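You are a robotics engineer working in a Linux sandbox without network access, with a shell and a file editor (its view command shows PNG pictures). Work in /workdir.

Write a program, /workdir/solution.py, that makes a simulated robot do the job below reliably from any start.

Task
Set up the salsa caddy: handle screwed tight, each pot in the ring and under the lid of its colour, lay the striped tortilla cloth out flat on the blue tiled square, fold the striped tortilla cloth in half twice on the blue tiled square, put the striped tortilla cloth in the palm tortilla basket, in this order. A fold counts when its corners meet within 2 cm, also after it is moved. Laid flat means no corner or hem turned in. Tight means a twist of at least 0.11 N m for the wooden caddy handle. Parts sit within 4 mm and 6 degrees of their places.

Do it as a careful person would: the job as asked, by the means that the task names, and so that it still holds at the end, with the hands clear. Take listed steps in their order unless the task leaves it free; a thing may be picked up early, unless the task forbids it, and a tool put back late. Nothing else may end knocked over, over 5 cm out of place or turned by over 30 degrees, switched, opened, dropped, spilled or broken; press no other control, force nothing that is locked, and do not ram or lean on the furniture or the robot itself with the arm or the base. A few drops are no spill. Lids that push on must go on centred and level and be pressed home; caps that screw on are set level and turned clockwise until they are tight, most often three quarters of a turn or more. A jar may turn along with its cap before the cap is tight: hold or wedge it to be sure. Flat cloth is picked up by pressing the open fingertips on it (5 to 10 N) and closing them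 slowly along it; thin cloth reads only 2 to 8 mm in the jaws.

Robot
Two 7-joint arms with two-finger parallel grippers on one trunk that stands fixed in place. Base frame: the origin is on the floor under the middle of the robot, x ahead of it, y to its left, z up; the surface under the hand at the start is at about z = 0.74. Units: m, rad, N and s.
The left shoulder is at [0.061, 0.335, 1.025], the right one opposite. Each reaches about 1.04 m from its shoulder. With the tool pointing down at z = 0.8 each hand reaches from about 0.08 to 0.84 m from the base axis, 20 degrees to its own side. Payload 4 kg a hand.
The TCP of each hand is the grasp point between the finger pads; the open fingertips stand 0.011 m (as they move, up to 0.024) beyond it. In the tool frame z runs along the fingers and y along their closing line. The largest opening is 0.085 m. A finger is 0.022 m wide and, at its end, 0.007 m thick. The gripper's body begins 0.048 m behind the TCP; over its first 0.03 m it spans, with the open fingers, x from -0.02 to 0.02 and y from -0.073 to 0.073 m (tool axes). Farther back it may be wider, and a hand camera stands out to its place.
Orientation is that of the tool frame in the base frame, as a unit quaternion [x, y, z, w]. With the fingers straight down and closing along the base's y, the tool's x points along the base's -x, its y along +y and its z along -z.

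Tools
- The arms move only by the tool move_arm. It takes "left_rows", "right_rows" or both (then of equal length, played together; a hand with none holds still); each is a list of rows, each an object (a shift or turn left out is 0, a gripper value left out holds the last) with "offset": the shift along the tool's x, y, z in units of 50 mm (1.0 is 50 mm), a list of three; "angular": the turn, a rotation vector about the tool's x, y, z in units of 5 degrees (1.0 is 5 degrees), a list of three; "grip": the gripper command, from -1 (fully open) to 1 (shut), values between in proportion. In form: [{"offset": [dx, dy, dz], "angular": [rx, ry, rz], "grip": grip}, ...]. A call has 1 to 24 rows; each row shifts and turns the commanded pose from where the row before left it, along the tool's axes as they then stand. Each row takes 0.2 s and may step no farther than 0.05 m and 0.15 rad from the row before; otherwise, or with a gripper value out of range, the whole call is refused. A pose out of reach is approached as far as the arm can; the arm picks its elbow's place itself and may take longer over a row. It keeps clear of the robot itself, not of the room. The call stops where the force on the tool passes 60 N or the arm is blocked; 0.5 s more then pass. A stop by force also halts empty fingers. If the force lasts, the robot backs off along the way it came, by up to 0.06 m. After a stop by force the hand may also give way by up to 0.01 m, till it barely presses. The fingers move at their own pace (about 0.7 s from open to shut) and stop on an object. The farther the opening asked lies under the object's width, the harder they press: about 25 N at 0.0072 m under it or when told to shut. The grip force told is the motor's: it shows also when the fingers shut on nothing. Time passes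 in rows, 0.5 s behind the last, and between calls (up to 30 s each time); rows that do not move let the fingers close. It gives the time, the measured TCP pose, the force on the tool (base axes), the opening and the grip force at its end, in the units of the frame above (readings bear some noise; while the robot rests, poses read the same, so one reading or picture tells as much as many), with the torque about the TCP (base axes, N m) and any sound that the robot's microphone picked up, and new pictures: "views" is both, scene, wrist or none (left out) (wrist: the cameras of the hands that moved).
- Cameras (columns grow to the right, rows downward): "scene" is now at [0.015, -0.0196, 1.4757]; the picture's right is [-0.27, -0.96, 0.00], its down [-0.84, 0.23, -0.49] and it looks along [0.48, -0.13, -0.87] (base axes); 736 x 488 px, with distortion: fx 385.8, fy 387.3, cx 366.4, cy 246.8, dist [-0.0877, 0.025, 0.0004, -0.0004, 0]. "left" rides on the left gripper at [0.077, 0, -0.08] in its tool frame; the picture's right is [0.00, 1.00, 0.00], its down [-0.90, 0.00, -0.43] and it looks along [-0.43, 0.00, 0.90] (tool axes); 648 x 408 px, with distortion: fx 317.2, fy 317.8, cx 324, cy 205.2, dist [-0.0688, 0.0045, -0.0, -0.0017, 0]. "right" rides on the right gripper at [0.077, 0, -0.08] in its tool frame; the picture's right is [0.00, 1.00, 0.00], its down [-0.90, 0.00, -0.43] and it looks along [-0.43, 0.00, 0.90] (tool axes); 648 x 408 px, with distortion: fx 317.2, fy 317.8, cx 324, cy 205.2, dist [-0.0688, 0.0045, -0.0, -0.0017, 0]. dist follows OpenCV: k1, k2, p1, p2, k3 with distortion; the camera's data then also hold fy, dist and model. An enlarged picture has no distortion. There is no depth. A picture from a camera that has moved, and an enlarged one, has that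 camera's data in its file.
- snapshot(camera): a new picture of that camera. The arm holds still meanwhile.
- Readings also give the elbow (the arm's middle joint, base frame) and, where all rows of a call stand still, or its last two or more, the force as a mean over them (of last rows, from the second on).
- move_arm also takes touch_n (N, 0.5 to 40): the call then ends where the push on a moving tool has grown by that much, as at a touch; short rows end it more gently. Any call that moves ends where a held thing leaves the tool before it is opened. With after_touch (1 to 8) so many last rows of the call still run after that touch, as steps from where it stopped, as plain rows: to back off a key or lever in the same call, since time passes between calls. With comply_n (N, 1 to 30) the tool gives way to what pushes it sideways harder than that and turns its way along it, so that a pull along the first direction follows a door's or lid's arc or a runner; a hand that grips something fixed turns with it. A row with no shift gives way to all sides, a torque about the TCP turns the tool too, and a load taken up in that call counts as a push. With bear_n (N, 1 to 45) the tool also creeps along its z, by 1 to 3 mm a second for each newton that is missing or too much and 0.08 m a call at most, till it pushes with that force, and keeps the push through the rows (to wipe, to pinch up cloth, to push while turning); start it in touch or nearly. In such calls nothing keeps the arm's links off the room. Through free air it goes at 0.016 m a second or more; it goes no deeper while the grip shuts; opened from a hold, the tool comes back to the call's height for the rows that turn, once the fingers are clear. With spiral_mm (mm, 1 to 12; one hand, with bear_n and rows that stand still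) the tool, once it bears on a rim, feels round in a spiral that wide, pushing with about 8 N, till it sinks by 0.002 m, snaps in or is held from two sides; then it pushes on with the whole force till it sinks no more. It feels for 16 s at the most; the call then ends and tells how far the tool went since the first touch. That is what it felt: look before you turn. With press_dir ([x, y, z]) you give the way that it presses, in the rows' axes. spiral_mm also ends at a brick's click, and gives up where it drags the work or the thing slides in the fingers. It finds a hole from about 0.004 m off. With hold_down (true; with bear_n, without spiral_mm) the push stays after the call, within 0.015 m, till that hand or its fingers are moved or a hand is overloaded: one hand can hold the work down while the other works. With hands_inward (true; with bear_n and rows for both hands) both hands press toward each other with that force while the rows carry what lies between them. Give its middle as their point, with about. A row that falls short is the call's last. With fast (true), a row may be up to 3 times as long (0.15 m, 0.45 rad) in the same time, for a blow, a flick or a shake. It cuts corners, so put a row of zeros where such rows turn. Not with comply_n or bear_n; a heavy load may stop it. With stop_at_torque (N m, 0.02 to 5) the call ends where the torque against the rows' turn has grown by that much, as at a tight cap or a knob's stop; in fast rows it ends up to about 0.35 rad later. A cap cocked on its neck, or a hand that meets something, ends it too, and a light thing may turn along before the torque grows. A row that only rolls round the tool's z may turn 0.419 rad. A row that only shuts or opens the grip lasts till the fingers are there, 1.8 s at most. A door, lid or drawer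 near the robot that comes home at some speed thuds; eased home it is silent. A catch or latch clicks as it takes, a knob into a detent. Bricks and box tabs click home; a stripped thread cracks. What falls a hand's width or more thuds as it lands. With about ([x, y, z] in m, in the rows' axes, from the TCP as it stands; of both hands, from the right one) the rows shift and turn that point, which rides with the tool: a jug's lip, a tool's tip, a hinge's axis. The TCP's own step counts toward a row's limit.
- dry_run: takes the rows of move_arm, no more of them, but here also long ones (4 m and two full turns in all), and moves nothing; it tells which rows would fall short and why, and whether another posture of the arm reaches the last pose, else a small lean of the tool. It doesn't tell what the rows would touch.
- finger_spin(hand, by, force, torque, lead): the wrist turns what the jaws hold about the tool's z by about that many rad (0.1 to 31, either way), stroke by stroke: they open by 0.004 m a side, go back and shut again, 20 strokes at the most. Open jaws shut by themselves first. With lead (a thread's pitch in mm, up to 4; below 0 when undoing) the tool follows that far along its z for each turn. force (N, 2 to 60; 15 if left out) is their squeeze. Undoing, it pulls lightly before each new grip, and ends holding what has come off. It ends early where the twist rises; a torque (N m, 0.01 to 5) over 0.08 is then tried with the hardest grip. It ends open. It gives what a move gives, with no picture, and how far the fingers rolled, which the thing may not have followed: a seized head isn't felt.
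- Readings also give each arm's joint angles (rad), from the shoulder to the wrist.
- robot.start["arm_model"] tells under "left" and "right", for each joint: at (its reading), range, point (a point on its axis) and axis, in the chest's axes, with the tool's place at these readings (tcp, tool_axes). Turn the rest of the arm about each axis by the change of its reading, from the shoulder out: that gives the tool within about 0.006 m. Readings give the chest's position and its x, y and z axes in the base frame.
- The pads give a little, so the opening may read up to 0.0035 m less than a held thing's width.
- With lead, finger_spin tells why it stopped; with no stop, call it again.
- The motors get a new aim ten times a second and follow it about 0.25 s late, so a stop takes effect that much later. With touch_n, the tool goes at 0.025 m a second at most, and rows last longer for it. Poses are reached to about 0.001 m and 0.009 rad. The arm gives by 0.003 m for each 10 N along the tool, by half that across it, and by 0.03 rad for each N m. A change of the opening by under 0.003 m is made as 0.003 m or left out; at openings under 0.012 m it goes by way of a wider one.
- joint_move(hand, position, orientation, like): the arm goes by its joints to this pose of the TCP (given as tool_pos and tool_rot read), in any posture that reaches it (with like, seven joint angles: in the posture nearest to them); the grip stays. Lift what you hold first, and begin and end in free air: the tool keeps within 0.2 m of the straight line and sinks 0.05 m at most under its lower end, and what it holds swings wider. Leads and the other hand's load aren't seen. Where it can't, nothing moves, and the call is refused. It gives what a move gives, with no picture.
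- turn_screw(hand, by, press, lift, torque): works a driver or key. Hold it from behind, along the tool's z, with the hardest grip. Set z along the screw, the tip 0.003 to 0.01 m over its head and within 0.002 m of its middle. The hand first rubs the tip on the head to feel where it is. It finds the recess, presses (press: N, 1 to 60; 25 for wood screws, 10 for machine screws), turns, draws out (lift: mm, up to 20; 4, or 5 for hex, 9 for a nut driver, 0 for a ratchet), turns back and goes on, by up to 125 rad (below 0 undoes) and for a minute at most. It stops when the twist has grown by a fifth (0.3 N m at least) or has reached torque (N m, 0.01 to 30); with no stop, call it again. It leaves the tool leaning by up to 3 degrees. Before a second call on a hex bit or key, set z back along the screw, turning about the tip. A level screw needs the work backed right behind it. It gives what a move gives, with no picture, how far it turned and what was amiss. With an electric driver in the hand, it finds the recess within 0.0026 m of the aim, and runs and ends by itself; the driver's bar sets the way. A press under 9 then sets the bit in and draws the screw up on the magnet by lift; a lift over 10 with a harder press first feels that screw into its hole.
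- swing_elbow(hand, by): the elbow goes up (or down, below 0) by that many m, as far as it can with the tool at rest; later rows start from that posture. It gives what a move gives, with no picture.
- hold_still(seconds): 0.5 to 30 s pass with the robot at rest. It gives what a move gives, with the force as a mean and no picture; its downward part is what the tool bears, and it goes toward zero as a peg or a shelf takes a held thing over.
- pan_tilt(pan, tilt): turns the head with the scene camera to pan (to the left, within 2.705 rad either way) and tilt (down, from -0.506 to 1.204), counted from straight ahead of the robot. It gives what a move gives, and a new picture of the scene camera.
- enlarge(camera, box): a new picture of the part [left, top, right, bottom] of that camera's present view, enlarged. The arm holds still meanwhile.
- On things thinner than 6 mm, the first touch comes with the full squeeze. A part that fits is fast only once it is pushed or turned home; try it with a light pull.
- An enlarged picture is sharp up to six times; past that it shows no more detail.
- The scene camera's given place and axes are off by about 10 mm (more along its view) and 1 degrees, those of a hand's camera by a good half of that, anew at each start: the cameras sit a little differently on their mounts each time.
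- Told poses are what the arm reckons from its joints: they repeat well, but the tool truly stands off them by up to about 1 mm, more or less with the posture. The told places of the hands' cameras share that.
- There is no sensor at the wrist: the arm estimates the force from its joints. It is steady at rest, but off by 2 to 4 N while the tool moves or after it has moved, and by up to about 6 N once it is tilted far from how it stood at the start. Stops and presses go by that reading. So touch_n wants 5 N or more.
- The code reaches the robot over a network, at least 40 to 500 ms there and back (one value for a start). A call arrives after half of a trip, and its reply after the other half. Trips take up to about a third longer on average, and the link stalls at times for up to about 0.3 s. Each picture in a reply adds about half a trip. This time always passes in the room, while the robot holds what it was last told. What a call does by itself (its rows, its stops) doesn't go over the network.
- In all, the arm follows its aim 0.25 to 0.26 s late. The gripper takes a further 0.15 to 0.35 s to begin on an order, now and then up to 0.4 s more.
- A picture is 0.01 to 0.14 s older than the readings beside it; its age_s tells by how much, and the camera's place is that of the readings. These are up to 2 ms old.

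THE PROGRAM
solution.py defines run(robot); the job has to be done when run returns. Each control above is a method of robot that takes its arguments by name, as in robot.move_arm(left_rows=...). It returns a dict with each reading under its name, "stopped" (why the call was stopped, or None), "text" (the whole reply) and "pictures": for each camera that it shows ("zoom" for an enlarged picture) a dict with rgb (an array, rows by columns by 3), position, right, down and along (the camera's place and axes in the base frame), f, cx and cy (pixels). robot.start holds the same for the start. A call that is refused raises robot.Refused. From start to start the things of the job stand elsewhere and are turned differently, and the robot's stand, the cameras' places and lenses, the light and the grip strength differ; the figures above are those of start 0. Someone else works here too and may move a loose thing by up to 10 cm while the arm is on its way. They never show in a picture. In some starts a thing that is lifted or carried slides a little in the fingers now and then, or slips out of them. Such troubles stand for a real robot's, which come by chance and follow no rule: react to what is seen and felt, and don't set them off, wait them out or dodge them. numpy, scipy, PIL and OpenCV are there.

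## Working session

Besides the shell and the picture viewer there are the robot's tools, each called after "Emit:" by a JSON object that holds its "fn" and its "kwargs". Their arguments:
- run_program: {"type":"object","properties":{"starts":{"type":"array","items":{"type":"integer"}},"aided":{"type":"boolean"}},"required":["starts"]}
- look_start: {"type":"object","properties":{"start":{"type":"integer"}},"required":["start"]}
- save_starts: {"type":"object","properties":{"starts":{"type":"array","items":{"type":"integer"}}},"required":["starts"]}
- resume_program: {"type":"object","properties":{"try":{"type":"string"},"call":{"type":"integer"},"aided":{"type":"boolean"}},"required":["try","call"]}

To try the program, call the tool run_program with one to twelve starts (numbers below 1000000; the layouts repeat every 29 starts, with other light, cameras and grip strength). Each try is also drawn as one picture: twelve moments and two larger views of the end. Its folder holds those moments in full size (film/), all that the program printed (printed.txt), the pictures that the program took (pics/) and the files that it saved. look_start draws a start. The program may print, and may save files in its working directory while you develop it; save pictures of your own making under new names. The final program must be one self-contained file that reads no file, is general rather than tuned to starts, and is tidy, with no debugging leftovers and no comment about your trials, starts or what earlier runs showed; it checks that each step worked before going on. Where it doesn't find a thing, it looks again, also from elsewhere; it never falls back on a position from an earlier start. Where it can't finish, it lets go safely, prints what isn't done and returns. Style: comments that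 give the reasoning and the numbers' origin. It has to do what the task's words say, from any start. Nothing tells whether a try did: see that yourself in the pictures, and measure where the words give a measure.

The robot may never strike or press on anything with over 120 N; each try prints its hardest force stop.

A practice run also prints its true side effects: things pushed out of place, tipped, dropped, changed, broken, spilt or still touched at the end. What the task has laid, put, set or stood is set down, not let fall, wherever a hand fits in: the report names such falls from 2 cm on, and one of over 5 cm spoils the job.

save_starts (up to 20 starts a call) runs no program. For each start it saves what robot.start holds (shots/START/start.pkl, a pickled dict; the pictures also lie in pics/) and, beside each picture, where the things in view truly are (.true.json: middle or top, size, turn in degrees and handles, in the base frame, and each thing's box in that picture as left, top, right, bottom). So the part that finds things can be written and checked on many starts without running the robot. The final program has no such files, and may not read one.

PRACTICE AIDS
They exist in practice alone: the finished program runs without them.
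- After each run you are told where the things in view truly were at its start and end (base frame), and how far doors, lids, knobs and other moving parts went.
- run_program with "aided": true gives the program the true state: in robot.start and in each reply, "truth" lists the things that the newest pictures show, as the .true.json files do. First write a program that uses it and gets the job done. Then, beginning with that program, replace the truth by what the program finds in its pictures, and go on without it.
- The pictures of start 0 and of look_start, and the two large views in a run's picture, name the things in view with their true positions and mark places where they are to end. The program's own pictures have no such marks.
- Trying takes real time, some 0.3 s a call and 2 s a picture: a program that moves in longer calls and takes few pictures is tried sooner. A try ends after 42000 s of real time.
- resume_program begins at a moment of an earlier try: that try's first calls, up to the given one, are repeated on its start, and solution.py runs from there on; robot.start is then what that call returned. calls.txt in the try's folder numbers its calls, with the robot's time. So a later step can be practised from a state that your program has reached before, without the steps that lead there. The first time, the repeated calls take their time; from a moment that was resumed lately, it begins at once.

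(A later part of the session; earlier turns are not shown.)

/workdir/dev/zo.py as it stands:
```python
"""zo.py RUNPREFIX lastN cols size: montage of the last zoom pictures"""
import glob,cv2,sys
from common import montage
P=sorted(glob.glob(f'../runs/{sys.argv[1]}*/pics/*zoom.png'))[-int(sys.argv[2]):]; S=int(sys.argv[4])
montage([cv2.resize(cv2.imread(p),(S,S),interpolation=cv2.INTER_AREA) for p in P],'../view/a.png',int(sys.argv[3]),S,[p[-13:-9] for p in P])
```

```bash
cd /workdir/dev; grep -v '^  #' ../runs/083*/out.txt | cut -c1-200 | tail -n +7; python3 zo.py 083 9 5 380
```

```text
NOTE look 2 open 0.87 sides [262. 293. 261. 283.] blunt [0. 6. 3. 5.] 0.89 [[-94, -131, 13], [134, -114, 15], [134, 163, 1], [-110, 152, 9]]
ST swept [234. 287. 244. 283.] [[-94, -131, 13], [140, -124, 6], [134, 163, 1], [-110, 152, 9]]
ST pressed [235. 288. 244. 283.] [[-94, -131, 13], [141, -125, 0], [134, 163, 1], [-110, 152, 9]]
ST ironed [232. 283. 244. 283.] [[-94, -131, 13], [138, -120, 12], [134, 163, 1], [-110, 152, 9]]
ST down [234. 285. 244. 283.] [[-94, -131, 13], [140, -122, 11], [134, 163, 1], [-110, 152, 9]]
ST opened [235. 287. 244. 283.] [[-94, -131, 13], [141, -124, 4], [134, 163, 1], [-110, 152, 9]]
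ST level [236. 288. 244. 283.] [[-94, -131, 13], [142, -125, 0], [134, 163, 1], [-110, 152, 9]]
ST spread [239. 290. 244. 283.] [[-94, -131, 14], [145, -127, 0], [134, 163, 1], [-110, 152, 9]]
ST done [232. 281. 244. 283.] [[-94, -131, 13], [138, -118, 12], [134, 163, 1], [-110, 152, 9]]
NOTE look 3 open 0.87 sides [262. 294. 258. 282.] blunt [1. 6. 3. 2.] 0.88 [[-94, -131, 13], [138, -118, 12], [134, 163, 1], [-110, 152, 9]]
```

View /workdir/view/a.png

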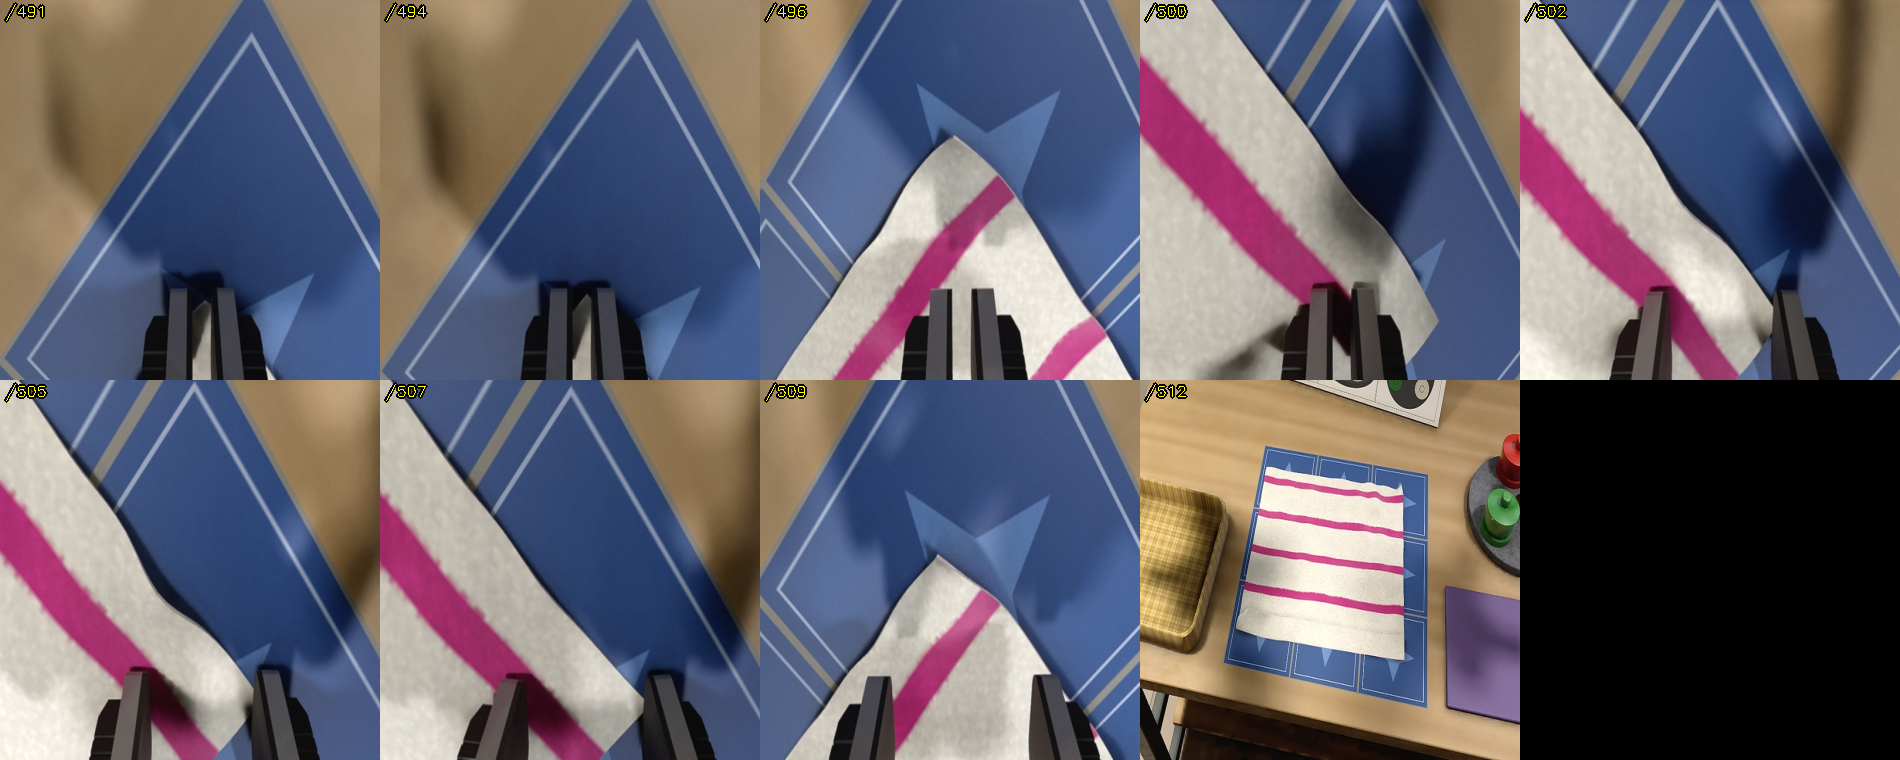

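```bash
cd /workdir/dev; wc -l src/*; cat src/60_cloth.py
```

```text
  150 src/00_head.py
  148 src/10_camera.py
  194 src/20_motion.py
  235 src/30_parts.py
  305 src/40_caddy.py
  216 src/50_sheet.py
  156 src/55_grip.py
  368 src/60_cloth.py
   53 src/90_main.py
 1825 total
# ---------------------------------------------------------------- the cloth's steps

# Ways of laying hanging cloth down, as (x from where its middle is to lie, height of the fingertips).
# They begin at a shallow slope, so that the lower hem is dragged into trailing, and go on at
# 45 degrees, at which the cloth neither slides nor piles up.
LAY_WHOLE = [(-0.18, 0.258), (-0.09, 0.218), (0.058, 0.055), (0.088, 0.025), (0.076, 0.004)]
LAY_HALF = [(-0.17, 0.175), (-0.16, 0.14), (-0.03, 0.1), (0.05, 0.017), (0.06, 0.008)]
LAY_QUARTER = [(-0.205, 0.175), (-0.2, 0.14), (-0.12, 0.105), (-0.035, 0.03, 0.3), (0.04, 0.012, 0.4)]
# Into the basket the packet is drawn over the near rim, which keeps all four layers trailing.
LAY_IN_BASKET = [(-0.115, 0.2), (-0.115, 0.145), (-0.025, 0.095), (0.057, 0.022), (0.066, 0.013)]
SHAPES = [(CLOTH, CLOTH), (CLOTH, CLOTH / 2), (CLOTH / 2, CLOTH / 2)]       # after 0, 1 and 2 folds


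class ClothJob:
    """Spreads the cloth on the square, folds it twice and puts it in the basket."""

    def __init__(self, rig, square, caddy_centre):
        self.rig, self.square = rig, square
        self.stand_back()
        self.beside = [Block(Frame(caddy_centre), 2 * radius, radius, height)       # base with pots, knobs, handle
                       for radius, height in ((BASE_RADIUS, 0.065), (0.073, 0.085), (0.015, 0.143))]
        self.beside += find_board(rig.zoom(square.world((-0.08, -0.3)), 0.22), square)
        # The cloth has 0.027 m to spare on each side of the square; use them to leave the fingers room.
        hem = square.world(np.linspace((-CLOTH / 2, -CLOTH / 2), (CLOTH / 2, -CLOTH / 2), 30))
        crowding = 0.045 - min(block.outside(hem).min() for block in self.beside)
        self.spot = Frame(square.world((0, np.clip(crowding, 0, 0.014))), square.yaw)
        note("board", [(square.local(b.frame.centre), b.straight) for b in self.beside[3:]], crowding)
        self.basket = None
        self.pulls = 0              # how often a curled corner has been pulled at
        self.lead = np.zeros(2)     # the side at which the hem that was held last has come to lie

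    @property
    def blocks(self):
        """What the hands must keep off: also all that stands 0.055 m or more behind the square."""
        return self.beside + [self.basket, Block(Frame(self.square.world((0.53, 0)), self.square.yaw), 0.6, 0, 0.27)]

    # ---- looking

    def stand_back(self):
        """Take both hands out of the head's view of the square."""
        rig = self.rig
        if min(rig.pos(hand)[2] for hand in HANDS) < TABLE + 0.19:
            rig.move(Leg({hand: within_reach(hand, *rig.raised(hand, 0.2)) for hand in HANDS}))
        rig.move(Leg({hand: reaching(hand, above((0.46, 0.6 * self.square.centre[1] + 0.38 * SIDE[hand]), 0.31), np.pi)
                      for hand in HANDS}))
        for hand in HANDS:
            rig.unwind(hand)

    def views_of(self, xy):
        """Views of a place left of the square: the head's, then the left hand's from two sides."""
        yield self.rig.zoom(xy, 0.3)
        for shift in (0.0, 0.08):
            yield self.rig.look_from("left", xy + (shift, -shift), 0.45)

    def look_at_basket(self):
        near = self.square.world((-0.06, 0.32))
        for view in self.views_of(near):
            self.basket = find_basket(view, near)
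            if self.basket:
                return
        raise Trouble("the basket was not seen")

    def look(self):
        """The cloth on and about the square, or None if it is not there."""
        self.stand_back()
        view = self.rig.zoom(self.square.world((0.02, 0.02)), 0.29)
        keep_look(view)
        try:
            return Sheet(view, Chart(self.square, (-0.21, 0.25), (-0.25, 0.3), 0.0015), self.beside)
        except Trouble:
            return None

    def lies_with(self, sheet, folds):
        """Whether the cloth lies on the square in the shape that so many true folds give it. Layers
        that miss each other by the 2 cm allowed make a side 1 cm longer."""
        sides = np.tile(SHAPES[folds], 2)
        return (sheet is not None and np.all(np.abs(sheet.sides - sides) < np.where(sides < CLOTH, 0.01, 0.016))
                and sheet.blunt.max() < 0.01 + 0.002 * folds and sheet.open > 0.96 / 2 ** folds
                and np.abs(self.square.local(sheet.edge)).max() < SQUARE / 2)

    def lies_in_basket(self):
        self.stand_back()
        view = self.rig.look_from("left", self.basket.frame.centre, 0.33)
        keep_look(view)
        try:
            sheet = Sheet(view, Chart(self.basket.frame, (-0.14, 0.14), (-0.14, 0.14), 0.0015), (), 0.01, fabric_on_weave)
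        except Trouble:
            return False
        note_sheet(self, sheet)
        return np.abs(sheet.sides - CLOTH / 2).max() < 0.02 and self.basket.outside(sheet.edge).max() < 0.005

    # ---- spreading

    def trail(self, xy, yaw, opening=PINCH):
        """Hang the cloth up by one place and drag it down across the square, which draws a corner out behind."""
        rig, hand = self.rig, "left"
        rig.move(Leg({hand: tips_at(hand, xy, 0.17, yaw)}, opening=opening), Leg({hand: tips_at(hand, xy, 0.014, yaw)}, 0.12))
        if not pinch(rig, {hand: tips_at(hand, xy, 0, yaw)}):
            raise Trouble("the pinch got no cloth")
        rig.go(hand, tips_at(hand, xy + 0.1 * (self.spot.centre - xy), 0.32, yaw), 0.18)
        self.drag_down(hand)

    def drag_down(self, hand):
        start, end = self.spot.world([(-0.15, -0.07), (0.12, 0.1)])
        yaw = np.pi - 0.6 * SIDE[hand]
        self.rig.move(Leg({hand: tips_at(hand, self.spot.world((0.03, 0.08)), 0.41, yaw)}, 0.18),
                      Leg({hand: tips_at(hand, start, 0.39, yaw)}, 0.12))
        check_hold(self.rig, [hand])
        self.rig.move(*(Leg({hand: tips_at(hand, start + share * (end - start), 0.39 - 0.38 * share, yaw)}, 0.15)
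                        for share in (0.25, 0.5, 0.75, 1)))
        self.rig.move(Leg({hand: None}, opening=PINCH, rows=4), Leg({hand: tips_at(hand, end, 0.2, yaw)}, 0.15))

    def trail_by_any(self, grips, opening=PINCH):
        """Trail the cloth by the first of these (place, yaw) at which the left hand has room."""
        for xy, yaw in grips:
            for turn in sorted((yaw, yaw + np.pi), key=lambda angle: abs(wrist_turn("left", xy, angle))):
                if room("left", tips_at("left", xy, 0, turn), self.blocks) > 0.012 and abs(wrist_turn("left", xy, turn)) < 2.7:
                    return self.trail(xy, turn, opening)
        raise Trouble("there is no room for a hand at the cloth")

    def fetch(self):
        """Bring the cloth to the square from wherever it lies."""
        chart = Chart(self.square, (-0.22, 0.45), (-0.3, 0.6), 0.002)
        for view in self.views_of(self.square.world((0.12, 0.33))):
            stripes = find_stripes(view, chart, 0.03)
            if stripes is not None:
                break
        else:
            raise Trouble("the cloth was not seen")
        # Seen from straight above, the heap's unknown height no longer shifts it.
        closer = find_stripes(self.rig.look_from("left", stripes.mean(axis=0), 0.33), chart, 0.03)
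        stripes = stripes if closer is None else closer
        middle = stripes.mean(axis=0) + 0.015 * unit(self.square.centre - stripes.mean(axis=0))
        self.trail_by_any(((xy, np.pi) for xy in [middle] + sorted(stripes[::10], key=lambda xy: dist(xy, middle))), 0.05)

    def plan_spread(self, places, inward):
        """The pair that takes the cloth by two places, and the direction (+1: away from the robot)
        in which it is then laid: the held hem goes first, so that its tuck opens outward."""
        plans = []
        for left, right in (places, places[::-1]):
            start = station(left, right)
            way = -np.sign(toward(start[2]) @ inward)
            if abs(start[2]) < 1.9:
                route = stations(self.spot, start[3], [(-0.19 * way, 0.3), (0.12 * way, 0.004)])
                plans.append((Pair(self.rig, self.blocks, [start] + route), way))
        return max(plans, key=lambda plan: plan[0].margin + 0.002 * plan[1])

    def spread(self, pair, way):
        """Hang the cloth up by two places, draw it taut between them and lay it down on the square."""
        rig, span = self.rig, pair.place[3]
        pair.come_down()
        if not pair.pinch(pair.place):
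            pair.slide(pair.place, opening=(0.004, PINCH), rows=6)
            pair.leave()
            raise Trouble("a pinch got no cloth")
        hang = np.hypot(CLOTH, CLOTH - span)        # down to the farthest corner
        pair.lift(0.16, stations(self.spot, span, [(-0.04 * way, hang + 0.02)])[0])
        if span < CLOTH - 2 * INSET - 0.015:
            taut = pair.glide([altered(pair.place, CLOTH - 2 * INSET)], 0.015, touch_n=5)
            span = dist(*(rig.pos(hand) + fingertips(0) * rig.rot(hand)[:, 2] for hand in HANDS)) - 0.01 * taut
            note("stretched", taut, span, [rig.opening(hand) for hand in HANDS])
            check_hold(rig, HANDS)
            pair.glide([altered(pair.place, span)])
        pair.glide(stations(self.spot, span, [(way * x, z) for x, z in [(-0.19, hang - 0.008)] + LAY_WHOLE]))
        check_hold(rig, HANDS)
        # The last step back has brushed the hem outward. Opening on the table, and moving on and
        # apart meanwhile, draws the pinched ridge out flat.
        pair.slide(stations(self.spot, span + 0.008, [(0.12 * way, 0.004)])[0], 8, opening=(0.004, PINCH), rows=8)
        pair.leave()

    def plan_stretch(self, sheet, side):
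        """The pair that presses on the outermost 8 mm at both ends of a hem, and the station at
        which it has that hem taut, and drawn out toward its place on the square."""
        first, second = sheet.corners[side], sheet.corners[(side + 1) % 4]
        hem = Frame(first, heading(second - first))
        local = hem.local(sheet.edge)
        reach = local[np.abs(local[:, 1]) < 0.016, 0]
        low, high = reach.min(), reach.max()
        places = hem.world([(low - 0.003, 0.012), (high + 0.003, 0.012)])
        shares = 0.003 + np.maximum([low, dist(first, second) - high], 0)       # the blunter end goes farther
        apart = np.clip(CLOTH + 0.006 - (high - low), 0.012, 0.045) * shares / shares.sum() * [-1, 1]
        short = CLOTH / 2 - 0.012 - (places - self.spot.centre) @ toward(self.spot.yaw + (side + 1) * np.pi / 2)
        goals = places + np.outer(apart, hem.axes[0]) - np.outer(np.maximum(short, 0.002), hem.axes[1])
        routes = [[station(*places[::order]), station(*goals[::order])] for order in (1, -1)]
        return max(((Pair(self.rig, self.blocks, route), route[1]) for route in routes if abs(route[0][2]) < 1.9),
                   key=lambda plan: plan[0].margin)

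    def stretch(self, sheet, done):
        """Stretch the shortest hem that is not yet `done`. That pulls out pleats, and the kinks that
        pinches leave near corners, which no hanging undoes. Returns whether there was one to stretch."""
        lack = CLOTH - np.linalg.norm(sheet.ends - np.roll(sheet.ends, -1, axis=0), axis=1)
        beyond = [np.max((self.spot.centre - sheet.ends) @ toward(self.spot.yaw + (side + 1) * np.pi / 2)) - CLOTH / 2
                  for side in range(4)]
        need = np.maximum(lack, np.subtract(beyond, 0.006))
        for side in np.argsort(-need):
            if need[side] > 0.014 and side not in done:        # a smooth hem measures up to 0.012 short
                done.add(side)
                pair, end = self.plan_stretch(sheet, side)
                note("act", "S%d:%d%s" % (side, need[side] * 1000, "" if pair.margin > 0.002 else "x"))
                if pair.margin > 0.002:
                    pair.come_down(0.005)
                    pair.slide(end, 9)
                    pair.leave()
                    return True
        return False

    def uncurl(self, sheet, done):
        """A pinch can lock a hem in a curl that keeps its corner turned in, however the cloth is hung.
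        One hand rests on that corner while the other, pressing much harder, draws the hem out from
        under it. The lock is mostly on the hem of which less is turned in; the two hems take turns.
        Returns whether there was a corner to pull at."""
        rig, number = self.rig, np.argmax(sheet.blunt)
        corner, depth = sheet.corners[number], sheet.blunt[number]
        if not 0.01 < depth < 0.05:
            self.pulls = 0
            return False
        hems = unit(sheet.corners[[number - 1, number - 3]] - corner)
        local = (sheet.edge - corner) @ np.linalg.inv(hems)
        turned_in = [local[local[:, 1 - side] < 0.004, side].min() for side in (0, 1)]
        rest = corner + 1.55 * depth * unit(unit(sheet.ends[number] - corner) + unit(hems.sum(axis=0)))
        travel = 2.8 * depth + 0.025        # twice what is turned in, and the finger's width
        for side in np.roll(np.argsort(turned_in), self.pulls):
            if (number, side) in done:
                continue
            done.add((number, side))
            way = [corner + (np.clip(0.27 - travel, 0.17, 0.2) + x, 0.014) @ hems[[side, 1 - side]] for x in (0, travel)]
            routes = [[station(*[rest, place][::order]) for place in way] for order in (1, -1)]
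            pair, end, puller = max(((Pair(rig, self.blocks, route), route[1], hand) for route, hand in zip(routes, HANDS[::-1])
                                     if abs(route[0][2]) < 1.9), key=lambda plan: plan[0].margin)
            note("act", "U%d.%d:%d(%d,%d)%s" % (number, side, depth * 1000, turned_in[0] * 1000, turned_in[1] * 1000, "" if pair.margin > 0.002 else "x"))
            if pair.margin > 0.002:
                self.pulls += 1
                done -= set(range(4))
                pair.come_down(0.005)
                press(rig, HANDS, min(8 + 4 * self.pulls, 20))
                pair.slide(end, 36, [puller])
                pair.leave()
                return True
        return False

    def open_further(self, sheet, idle):
        """Spread the cloth by its best handhold, or trail it if it has none. The hem that was held
        last may lie turned in, which can't be told by its looks; its marks are lowered. The more
        rounds have been `idle`, the more chance has a say, so that a vain choice is not made for ever."""
        luck = np.random.default_rng(len(sheet.edge))
        chance = 0.03 + idle * (0.06 if sheet.open < 0.75 else 0.03)
        inset = INSET - min(0.008, 0.004 * idle) * (sheet.open < 0.6)       # farther out, a pinch takes fewer layers
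        holds = [(mark + 0.2 * min(self.lead @ inward, 0) + chance * luck.normal(), places, inward)
                 for mark, places, inward in sheet.handholds(inset)]
        least, self.lead = 3 * chance * luck.random(), np.zeros(2)
        for mark, places, inward in sorted(holds, key=lambda hold: -hold[0])[:8]:
            if mark > least and dist(*places) > 0.075:
                pair, way = self.plan_spread(places, inward)
                note("hold", mark, self.square.local(places).tolist(), way, pair.margin)
                if pair.margin > 0.004:
                    self.lead = way * self.spot.axes[0]
                    return self.spread(pair, way)
        tips = sorted(sheet.tips, key=lambda tip: -tip.true - 4 * dist(tip.point, sheet.centre) + 2 * chance * luck.normal())
        note("trail")
        return self.trail_by_any([(tip.point + 0.055 * tip.inward, heading(tip.inward) + np.pi / 2) for tip in tips]
                                 + [(sheet.centre, np.pi)])

    def flatten(self):
        best, idle, done = 0, 0, set()
        for _ in range(ROUNDS):
            sheet = self.look()
            self.look_at_basket()
            note_sheet(self, sheet)
            try:
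                if sheet is None or np.abs(self.square.local(sheet.centre)).max() > SQUARE / 2:
                    self.fetch()
                elif sheet.open > 0.78 and sheet.blunt.max() < 0.025 and self.stretch(sheet, done):
                    continue
                elif sheet.open > 0.85 and self.uncurl(sheet, done):
                    continue
                elif self.lies_with(sheet, 0):
                    return sheet
                else:
                    best, idle = (sheet.open, 0) if sheet.open > best + 0.03 or idle > 4 else (best, idle + 1)
                    done.clear()
                    self.open_further(sheet, idle)
            except Trouble as trouble:
                print(f"flatten: {trouble}")
                self.recover()
        raise Trouble("the cloth did not come to lie flat")

    def recover(self):
        """After a slip or a stop: lay down what a hand still holds, and free both hands."""
        rig = self.rig
        holding = [hand for hand in HANDS if HELD < rig.opening(hand) < 0.011 and rig.pos(hand)[2] > TABLE + 0.07][:1]
        free = [hand for hand in HANDS if hand not in holding]
        rig.move(Leg(dict.fromkeys(free), opening=PINCH, rows=4))
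        rig.move(Leg({hand: within_reach(hand, *rig.raised(hand, 0.3 if holding else 0.2)) for hand in HANDS}))
        apart = np.append(rig.pos("left")[:2] - rig.pos("right")[:2], 0)
        shift = unit(apart) * max(0.0, 0.28 - np.linalg.norm(apart)) / len(free)
        rig.move(Leg({hand: within_reach(hand, *rig.shifted(hand, SIDE[hand] * shift)) for hand in free}))
        for hand in free:
            rig.home(hand)
        for hand in holding:
            self.drag_down(hand)

    # ---- folding

    def carry_doubled(self, start, frame, path, force=8, shift=(0, 0)):
        """Pinch the cloth at a station, let it hang from there, and lay it down about the frame's middle."""
        route = stations(frame, start[3], path)
        pair = Pair(self.rig, self.blocks, [start, route[0], altered(route[-1], height=0.05)])
        pair.come_down()
        caught = pair.pinch(start + [*shift, 0, 0, 0, 0], force)
        peek(self.rig)
        if caught:
            pair.lift(route[0][4], route[0])
            peek(self.rig)
            pair.glide(route[1:], 0.1)
            check_hold(self.rig, HANDS)
            pair.let_go(0.022)
        else:
            pair.slide(pair.place, opening=(0.004, PINCH), rows=6)
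            pair.leave()

    def fold_first(self, sheet):
        """A pinch holds the cloth doubled, so a hem that is carried over comes down turned in.
        Instead the cloth is pinched on the line of the fold: its halves then hang side by side,
        and are laid down together."""
        far, near = sheet.corners[[0, 3]].mean(axis=0), sheet.corners[[1, 2]].mean(axis=0)
        line = Frame(near, heading(far - near))
        # The upper layer comes down a few millimetres long, and creeps at the second fold: aim off for both.
        start = station(*line.world([(dist(far, near) - 0.024, 0.006), (0.024, 0.001)]))
        self.carry_doubled(start, Frame(self.spot.centre, self.spot.yaw - np.pi / 2), LAY_HALF)

    def fold_second(self, sheet):
        """The left side is the open one. The lower layer gets into the pinch there only if that is
        far in, and pressed hard. The upper half comes down 9 mm long, so the pinch is 4.5 mm nearer."""
        left, right = sheet.corners[[0, 1]].mean(axis=0), sheet.corners[[2, 3]].mean(axis=0)
        line = Frame(right, heading(left - right))
        start = station(*line.world([(dist(left, right) - 0.04, 0.0045), (0.016, 0.0045)]))
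        self.carry_doubled(start, self.spot, LAY_QUARTER, 16)

    def put_away(self, sheet):
        """Take the packet by its last fold. The inner fingers stay in place while the outer ones
        push the fold up against them, so that the layers don't slide on each other."""
        self.look_at_basket()
        left, _, _, right = sheet.corners
        across = unit(left - right)
        start = station(left - 0.022 * across, right + 0.018 * across)
        start[:2] -= 0.003 * toward(start[2])
        self.carry_doubled(start, self.basket.frame, LAY_IN_BASKET, shift=-0.017 * toward(start[2]))

    def do(self):
        """The three steps. A missed pinch leaves the cloth as it was, and is tried again."""
        try:
            sheet = self.flatten()
            for folds, step in enumerate((self.fold_first, self.fold_second, self.put_away)):
                if not self.lies_with(sheet, folds):
                    raise Trouble(f"the corners do not meet after fold {folds}")
                for _ in range(3):
                    step(sheet)
                    sheet = self.look()
                    note_sheet(self, sheet)
                    if not self.lies_with(sheet, folds):
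                        break
            if not self.lies_in_basket():
                raise Trouble("the cloth is not seen folded in the basket")
        except Trouble:
            self.recover()
            raise
```

```bash
cd /workdir/dev; cat src/50_sheet.py src/55_grip.py
```

```text
# ---------------------------------------------------------------- seeing the cloth

CLOTH = 0.295               # side of the cloth, measured as it lies flat
BASKET = 0.21               # outer side of the basket, whose corners are rounded by 0.03
BASKET_HEIGHT = 0.04
INSET = 0.032               # from a corner along the hem to a pinch: 2 cm of cloth stay beside the fingers


def fabric(rgb):
    """Masks of what has the cloth's colours, and of its magenta stripes alone. Ratios of the
    colours are used, since shadows leave them much as they are."""
    red, green, blue = np.log(np.moveaxis(cv2.GaussianBlur(rgb, (0, 0), 0.8), -1, 0) + 0.02)
    warmth, pink = red - blue, (red + blue) / 2 - green     # warmth: tiles under -0.2, cloth 0.15, wood 0.58
    striped = (pink > 0.08) & (warmth > 0.12) & (blue > green - 0.05) & (blue - green > 0.6 * pink - 0.15)
    return striped | ((warmth > -0.06) & (warmth < 0.35) & (np.abs(pink) < 0.1)), striped & (pink > 0.35)


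def fabric_on_weave(rgb):
    """The same in the basket, which tints the cloth; its weave has only a third as much blue as red."""
    stripes = fabric(rgb)[1]
    return grown(stripes, 1) | (rgb[..., 2] > 0.5 * rgb[..., 0] + 0.02), stripes


def ramp(value, bad, good):
    """A mark that goes from 0 at `bad` to 1 at `good`."""
    return np.clip((value - bad) / (good - bad), 0, 1)


class Block:
    """Something that stands on the table: a box with rounded corners, or a cylinder.
    Of a hollow one only the wall is in the way."""

    def __init__(self, frame, width, radius, height, hollow=False):
        self.frame, self.radius, self.height, self.hollow = frame, radius, height, hollow
        self.straight = width / 2 - radius

    def outside(self, points):
        """How far points lie outside its outline; below 0 within."""
        past = np.abs(self.frame.local(points)) - self.straight
        return np.linalg.norm(np.maximum(past, 0), axis=-1) + np.minimum(past.max(axis=-1), 0) - self.radius

    def clearance(self, balls):
        """The least gap to any of the balls (x, y, z, radius)."""
        beside = np.abs(self.outside(balls)) if self.hollow else np.maximum(self.outside(balls), 0)
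        return np.min(np.hypot(beside, np.maximum(balls[:, 2] - TABLE - self.height, 0)) - balls[:, 3])

    def silhouette(self, view, chart, height):
        """1 where it covers a chart that is drawn at that height."""
        rim = self.frame.world(np.sign(OUTWARD) * self.straight + OUTWARD * self.radius)
        rays = np.concatenate([above(rim, 0.005), above(rim, self.height)]) - view.pos
        points = view.pos + rays * (TABLE + height - view.pos[2]) / rays[:, 2:]
        hull = cv2.convexHull(np.int32(chart.index(points)[:, ::-1] * 16))
        return cv2.fillConvexPoly(np.zeros(chart.xy.shape[:2], np.float32), hull, 1, shift=4)


def basket_at(frame):
    return Block(frame, BASKET, 0.03, BASKET_HEIGHT, hollow=True)


def find_basket(view, near):
    """The basket within 0.13 m of `near`: its opening, as a step up in yellow, is matched at every turn."""
    chart, small = (Chart(Frame(near), (-half, half), (-half, half), 0.002) for half in (0.289, 0.159))
    red, green, blue = np.log(np.moveaxis(cv2.GaussianBlur(view.draw(chart, BASKET_HEIGHT)[0], (0, 0), 1), -1, 0) + 0.01)
    yellow = np.clip(2 * green - red - blue, 0.12, 0.45)        # wood 0.1 to 0.25, the weave 0.3 and more
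    found = []
    for yaw in np.radians(np.arange(-44, 46, 2)):
        basket = basket_at(Frame(near, yaw))
        # The outer walls count for neither side, since they take on the colour of what they face.
        within, around = (area * (1 - cv2.GaussianBlur(area, (0, 0), 4)) for area in
                          (np.float32(basket.outside(small.xy) < -0.004), 1 - basket.silhouette(view, small, BASKET_HEIGHT)))
        _, best, _, place = cv2.minMaxLoc(cv2.matchTemplate(yellow, within / within.sum() - around / around.sum(), cv2.TM_CCORR))
        found.append((best, Frame(chart.point(place[::-1]) - small.origin, yaw)))
    contrast, frame = max(found, key=lambda entry: entry[0])
    note("basket", contrast, frame.centre, frame.yaw)
    return basket_at(frame) if contrast > 0.08 else None


def find_board(view, square):
    """The purple prep board right of the square, in a list that is empty if it is not seen."""
    chart = Chart(square, (-0.22, 0.1), (-0.5, -0.1), 0.002)
    rgb, seen = view.draw(chart, BOARD)
    red, green, blue = np.moveaxis(cv2.GaussianBlur(rgb, (0, 0), 1), -1, 0)
    purple = main_blob(opened(seen & (np.minimum(red, blue) > 1.07 * green), 6))
    return [Block(*bounding_box(chart.xy[purple]), 0, BOARD)] if purple.any() else []


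def find_stripes(view, chart, height):
    """Points of the largest cluster of the cloth's stripes. Nothing else in the room is magenta,
    whereas the floor beyond the table's edge has much the cloth's hue."""
    rgb, seen = view.draw(chart, height)
    stripes = opened(fabric(rgb)[1] & seen, 1)
    points = chart.xy[stripes & main_blob(grown(stripes, round(0.04 / chart.cell)), stripes)]
    return points if len(points) * chart.cell ** 2 > 3e-4 else None


class Tip:
    """A corner of the cloth's outline, with the directions of the two edges that leave it."""

    def __init__(self, sheet, index):
        self.index, self.point = index, sheet.along(index)
        self.edges = unit([sheet.along(index + 45 * way) - sheet.along(index + 6 * way) for way in (1, -1)])
        self.inward = unit(self.edges.sum(axis=0))
        self.angle = np.arccos(np.clip(self.edges[0] @ self.edges[1], -1, 1))
        # A true corner of the cloth is square, and has one stripe, which runs along one of its edges.
        # That stripe is 11 mm wide, and begins 18 mm from one hem and 30 mm from the opposite one.
        steps = np.arange(0.006, 0.056, 0.002)
        patch = self.point + steps[:, None, None] * self.edges[0] + steps[:, None] * self.edges[1]
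        stripes = sheet.chart.read(sheet.stripes, patch)
        band = (steps > 0.013) & (steps < 0.047)
        match = max(ndimage.maximum_filter1d(side[band], 5, axis=0).mean(axis=1).max() - 4 * side[~band].mean()
                    for side in (stripes, stripes.T))
        self.true = ramp(match, 0.4, 0.9) * ramp(abs(self.angle - np.pi / 2), 0.65, 0.25)


class Sheet:
    """The cloth as one view shows it on a chart. What the `hidden` blocks cover is left out,
    since the caddy's stone and its white pot have the cloth's hue."""

    def __init__(self, view, chart, hidden=(), height=0.003, masks=fabric):
        self.chart = chart
        rgb, seen = view.draw(chart, height)
        for block in hidden:
            seen &= block.silhouette(view, chart, height) == 0
        mask, stripes = masks(rgb)
        mask = main_blob(opened(closed(mask & seen, 1), round(0.004 / chart.cell)), stripes)
        self.mask = ndimage.binary_fill_holes(mask)
        self.stripes = stripes & self.mask
        if self.stripes.sum() * chart.cell ** 2 < 2e-4:
            raise Trouble("the cloth was not seen")
        self.open = self.mask.sum() * (chart.cell / CLOTH) ** 2     # the share of it that lies open
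        self.centre = chart.xy[self.mask].mean(axis=0)
        self.depth = ndimage.distance_transform_edt(self.mask) * chart.cell
        edge = ndimage.gaussian_filter1d(chart.point(outline(self.mask)), 1.5, axis=0, mode="wrap")
        length = np.concatenate([[0], np.cumsum(np.linalg.norm(np.diff(edge, axis=0), axis=1))])
        self.edge = np.stack([np.interp(np.arange(0, length[-1], 0.001), length, values) for values in edge.T], axis=1)

    def along(self, millimetres):
        """Points of the outline, which runs anticlockwise."""
        return self.edge[millimetres % len(self.edge)]

    def tips(self):
        ahead, behind = (np.roll(self.edge, shift, axis=0) - self.edge for shift in (-25, 25))
        angle = np.angle((behind @ [1, 1j]) / (ahead @ [1, 1j])) % (2 * np.pi)
        sharpest = (angle == ndimage.minimum_filter1d(angle, 45, mode="wrap")) & (angle < 2.65)
        return [Tip(self, index) for index in np.flatnonzero(sharpest)]

    def hem(self):
        """How much each point of the outline looks like a hem: stripes run along a hem or square
        to it, while a chance fold cuts them at any angle. Angles times four make the two alike."""
        down, across = np.gradient(cv2.GaussianBlur(np.float32(self.stripes), (0, 0), 1.5))
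        slope = (down + 1j * across) * np.exp(1j * self.chart.frame.yaw) * (self.depth > 0.006)
        grain, weight = (ndimage.gaussian_filter(layer, 0.015 / self.chart.cell)
                         for layer in (slope ** 4, np.abs(slope) ** 4))
        grain /= weight + 1e-7
        tangent = unit(np.roll(self.edge, -12, axis=0) - np.roll(self.edge, 12, axis=0)) @ [1, 1j]
        rows, cols = np.round(self.chart.index(self.edge)).astype(int).T
        return np.real(grain[rows, cols] / tangent ** 4)

    def corners(self):
        """Where straight lines fitted to four sides meet: far left, near left, near right, far right."""
        frame, size = bounding_box(self.edge, self.chart.frame.yaw)
        local = frame.local(self.edge)
        side = np.argmin(np.hstack([size / 2 - local, size / 2 + local]), axis=1)
        lines = []
        for number in range(4):
            dx, dy, x, y = cv2.fitLine(np.float32(self.edge[side == number] * 1000), cv2.DIST_L1, 0, 0.01, 0.001)[:, 0]
            lines.append(np.cross([x / 1000, y / 1000, 1], [dx, dy, 0]))
        meets = np.cross(lines, np.roll(lines, -1, axis=0))
        return meets[:, :2] / (meets[:, 2:] + 1e-9)

    @property
    def sides(self):
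        """Lengths of the left, near, right and far side."""
        return np.linalg.norm(self.corners - np.roll(self.corners, -1, axis=0), axis=1)

    def ends(self):
        """The points of the outline that lie nearest to the corners."""
        return self.edge[np.linalg.norm(self.corners[:, None] - self.edge, axis=-1).argmin(axis=1)]

    @property
    def blunt(self):
        """How far the outline stays short of each corner: 0.004 at a whole one, more at one turned in."""
        return np.linalg.norm(self.corners - self.ends, axis=1)

    def pinch_place(self, tip, along, inset):
        """The place nearest to a tip at which jaws that close across `along` stand well within the
        outline. A hem that gets into the jaws is squeezed into a lasting curl."""
        near, inset = tip.point, inset + 0.006 * (1 - tip.true)
        cells = self.chart.xy[self.mask & (np.linalg.norm(self.chart.xy - near, axis=-1) < 0.075)]
        margins = Frame((0, 0), heading(along)).world([(x, y) for x in (-0.011, 0.011) for y in (-0.03, 0.03)]
                                                      + [(-inset, 0), (inset, 0)])
        outside = (1 - self.chart.read(self.mask, cells[:, None] + margins)).sum(axis=1)
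        return cells[np.argmin(np.linalg.norm(cells - near, axis=1) + 0.02 * outside)]

    def handholds(self, inset):
        """Pairs of places to hang the cloth up by, each with a mark and the direction in which the
        rest of the cloth lies. Best is a whole hem with its two corners. Hung by part of a hem, the
        cloth comes down with the next hem in the open, and two corners are neighbours two times in three."""
        for first, second in itertools.permutations(self.tips, 2):
            length = (second.index - first.index) % len(self.edge)
            chord = dist(first.point, second.point)
            if not 0.115 < chord < 1.1 * CLOTH:
                continue
            hem = ramp(np.roll(self.hem, -first.index)[12:length - 12].mean(), 0.0, 0.75)
            hem *= ramp(chord * 1000 / length, 0.8, 0.94)
            mark = max(hem, 0.3) * min(chord / CLOTH, 1) + 0.25 * (first.true + second.true)
            along = second.point - first.point
            if hem > 0.3 or first.index < second.index:
                places = [self.pinch_place(tip, along, inset) for tip in (first, second)]
                yield mark, places, toward(heading(along) + np.pi / 2) if hem > 0.3 else unit(self.centre - np.mean(places, axis=0))


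# ---------------------------------------------------------------- holding the cloth

PINCH = 0.04                # opening from which flat cloth buckles up surely, in a ridge 2 cm high
HELD = 0.0009               # shut jaws read 0, or 0.0015 and more with cloth in them
# A hand as balls (x, y, z, radius) in its tool frame, measured in pictures: fingers and their
# links, the camera and its bracket, the box opposite to that, the body and the wrist.
HAND_SHAPE = np.array([(0, 0.02, 0.008, 0.014), (0, -0.02, 0.008, 0.014), (0, 0.035, -0.025, 0.018),
                       (0, -0.035, -0.025, 0.018), (0, 0.045, -0.06, 0.025), (0, -0.045, -0.06, 0.025),
                       (0.08, 0, -0.088, 0.024), (0.06, 0, -0.125, 0.025), (-0.042, 0, -0.085, 0.026),
                       (0, 0, -0.1, 0.045), (0, 0, -0.16, 0.05), (0, 0, -0.23, 0.06), (0, 0, -0.31, 0.07)])


def hand_balls(pose):
    return np.column_stack([pose[0] + HAND_SHAPE[:, :3] @ pose[1].T, HAND_SHAPE[:, 3]])


def tips_at(hand, xy, height, yaw, lean=(0, 0, 0)):
    """The pose that has the fingertips at this place; on the table, level with each other if it can be."""
    arguments = hand, above(xy, height), pointing_down(yaw, lean), (0, 0, fingertips(PINCH / 2))
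    pose = within_reach(*arguments, level_jaws=height < 0.03 and abs(arguments[2][2, 1]) < 0.01)
    return pose if pose[1][2, 2] < -np.cos(0.62) else within_reach(*arguments)


def room(hand, pose, blocks):
    """The hand's gap to the blocks. A lean that lifts a fingertip off the table counts as no room."""
    gap = min(block.clearance(hand_balls(pose)) for block in blocks)
    return min(gap, 0.2 - abs(pose[1][2, 1])) if (pose[0] + fingertips(0) * pose[1][:, 2])[2] < TABLE + 0.0075 else gap


def press(rig, hands, force=7):
    """Bear on the table with the fingertips; the push takes a second or two to build up."""
    for _ in range(5):
        rig.move(Leg(dict.fromkeys(hands), rows=4), bear_n=force)
        if min(rig.force(hand)[2] for hand in hands) > force - 2:
            return


def level_with(rig, poses):
    """The poses, at the height at which the hands now bear on the table."""
    return {hand: (np.append(pos[:2], rig.pos(hand)[2]), rot) for hand, (pos, rot) in poses.items()}


def pinch(rig, goals, force=7):
    """Press on the cloth and close slowly along it, while the hands slide to their goals.
    Returns whether every hand has got some of it."""
    hands = list(goals)
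    press(rig, hands, force)
    goals = level_with(rig, goals)
    for _ in range(3):
        width = max(rig.opening(hand) for hand in hands)
        try:
            rig.move(Leg(goals, opening=(width, 0), rows=width / 0.0041 + 0.1), Leg(dict.fromkeys(hands), rows=2),
                     bear_n=force)
            break
        except Slipped:     # a heap that gives way between the fingers is reported so too
            pass
    note("pinch", [rig.opening(hand) for hand in hands], [rig.state[hand + "_finger_force"] for hand in hands])
    return min(rig.opening(hand) for hand in hands) > HELD


def check_hold(rig, hands):
    if min(rig.opening(hand) for hand in hands) < HELD:
        raise Slipped("the cloth slipped out of the fingers")


def station(left, right, height=0.004):
    """Where two hands stand together: x and y of their middle, the direction that has the left hand
    on its left, their distance, the height of their fingertips, and how far they lean ahead."""
    return np.array([*(left + right) / 2, wrap(heading(left - right) - np.pi / 2), dist(left, right), height, 0])


def altered(place, span=None, height=None):
    return np.array([*place[:3], place[3] if span is None else span, place[4] if height is None else height, place[5]])


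def stations(frame, span, path):
    """The stations of a path that is given as (x in the frame, height) or (x, height, lean)."""
    return [np.array([*frame.world((x, 0)), frame.yaw, span, height, sum(lean)]) for x, height, *lean in path]


class Pair:
    """Both hands moving as one, their jaws closing across the line between them. Each has its
    camera on the outside or (flipped) on the inside, as suits the stations on its `route` best."""

    def __init__(self, rig, blocks, route):
        self.rig, self.blocks, self.place = rig, blocks, route[0]
        options = []
        for self.flips in itertools.product((0, np.pi), repeat=2):
            gaps, poses = zip(*map(self.stand, route))
            turns = np.unwrap([[wrist_turn(hand, pos, yaw_and_lean(rot)[0]) for hand, (pos, rot) in both.items()]
                               for both in poses], axis=0)
            options.append((min(*gaps, 0.05 * (3.15 - np.abs(turns).max())) - 1e-4 * sum(self.flips), self.flips))
        self.margin, self.flips = max(options)

    def stand(self, place):
        """The least gap and the hands' poses at a station. The hands lean about their closing
        lines, no more than keeps them 0.015 m off each other and off what stands about."""
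        frame, leans = Frame(place[:2], place[2]), np.arange(-0.45, 0.46, 0.05)
        yaws = place[2] + np.add(self.flips, (-np.pi / 2, np.pi / 2))
        poses = [[tips_at(hand, frame.world((0, SIDE[hand] * place[3] / 2)), place[4], yaw,
                          lean * pointing_down(yaw)[:, 1] + place[5] * np.append(frame.axes[1], 0))
                  for lean in leans] for hand, yaw in zip(HANDS, yaws)]
        left, right = (np.array([hand_balls(pose) for pose in side]) for side in poses)
        left, right = left[:, None, :, None], right[None, :, None, :]
        between = (np.linalg.norm(left[..., :3] - right[..., :3], axis=-1) - left[..., 3] - right[..., 3]).min(axis=(2, 3))
        free = np.minimum.outer(*([room(hand, pose, self.blocks) for pose in side] for hand, side in zip(HANDS, poses)))
        gaps, slant = np.minimum(np.minimum(between, free), 0.015), np.add.outer(leans ** 2, leans ** 2)
        best = np.unravel_index(np.argmax(gaps - 0.04 * slant), gaps.shape)
        return gaps[best] - 0.01 * slant[best], {hand: side[number] for hand, side, number in zip(HANDS, poses, best)}

    def glide(self, route, speed=0.13, opening=None, **options):
        legs = []
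        for place in route:
            steps = np.linspace(self.place, place, 2 + int(abs(place[2] - self.place[2]) / 0.24))[1:]
            legs += [Leg(self.stand(step)[1], speed if self.place[4] > 0.055 else speed / 2, opening) for step in steps]
            self.place = place
        return self.rig.move(*legs, **options)

    def come_down(self, opening=PINCH):
        """The hands turn while they are well apart, and above the caddy's handle (0.142 m)."""
        note("pair", self.place, self.flips, self.margin)
        if self.margin < 0:
            raise Trouble("there is no room for the hands at the cloth")
        self.glide([altered(self.place, max(self.place[3], 0.26), 0.19), altered(self.place, height=0.16),
                    altered(self.place, height=0.026), self.place], 0.2, opening)

    def lift(self, height, then):
        self.glide([altered(self.place, height=height), then])
        self.rig.move(Leg(dict.fromkeys(HANDS), rows=3))        # lets the cloth stop swinging
        note("lifted", [self.rig.opening(hand) for hand in HANDS])
        check_hold(self.rig, HANDS)

    def pinch(self, place, force=7):
        self.place = place
        return pinch(self.rig, self.stand(place)[1], force)

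    def slide(self, place, force=6, hands=HANDS, **jaws):
        """Move with the fingertips pressed on: they grip the cloth better than the table does."""
        press(self.rig, hands, force)
        self.place, poses = place, self.stand(place)[1]
        self.rig.move(Leg(level_with(self.rig, {hand: poses[hand] for hand in hands}), 0.04, **jaws), bear_n=force)

    def let_go(self, opening):
        self.rig.move(Leg(dict.fromkeys(HANDS), opening=opening, rows=4))
        self.leave()

    def leave(self):
        """The jaws open on the way up, so that no crease stays wedged between them."""
        for place, opening in ((altered(self.place, height=0.025), None), (altered(self.place, height=0.16), PINCH),
                               (altered(self.place, max(self.place[3], 0.26), 0.2), None)):
            try:
                self.glide([place], 0.2, opening)
            except Slipped:     # open fingers that come off the cloth can be reported so too
                self.glide([place], 0.2, opening)
```

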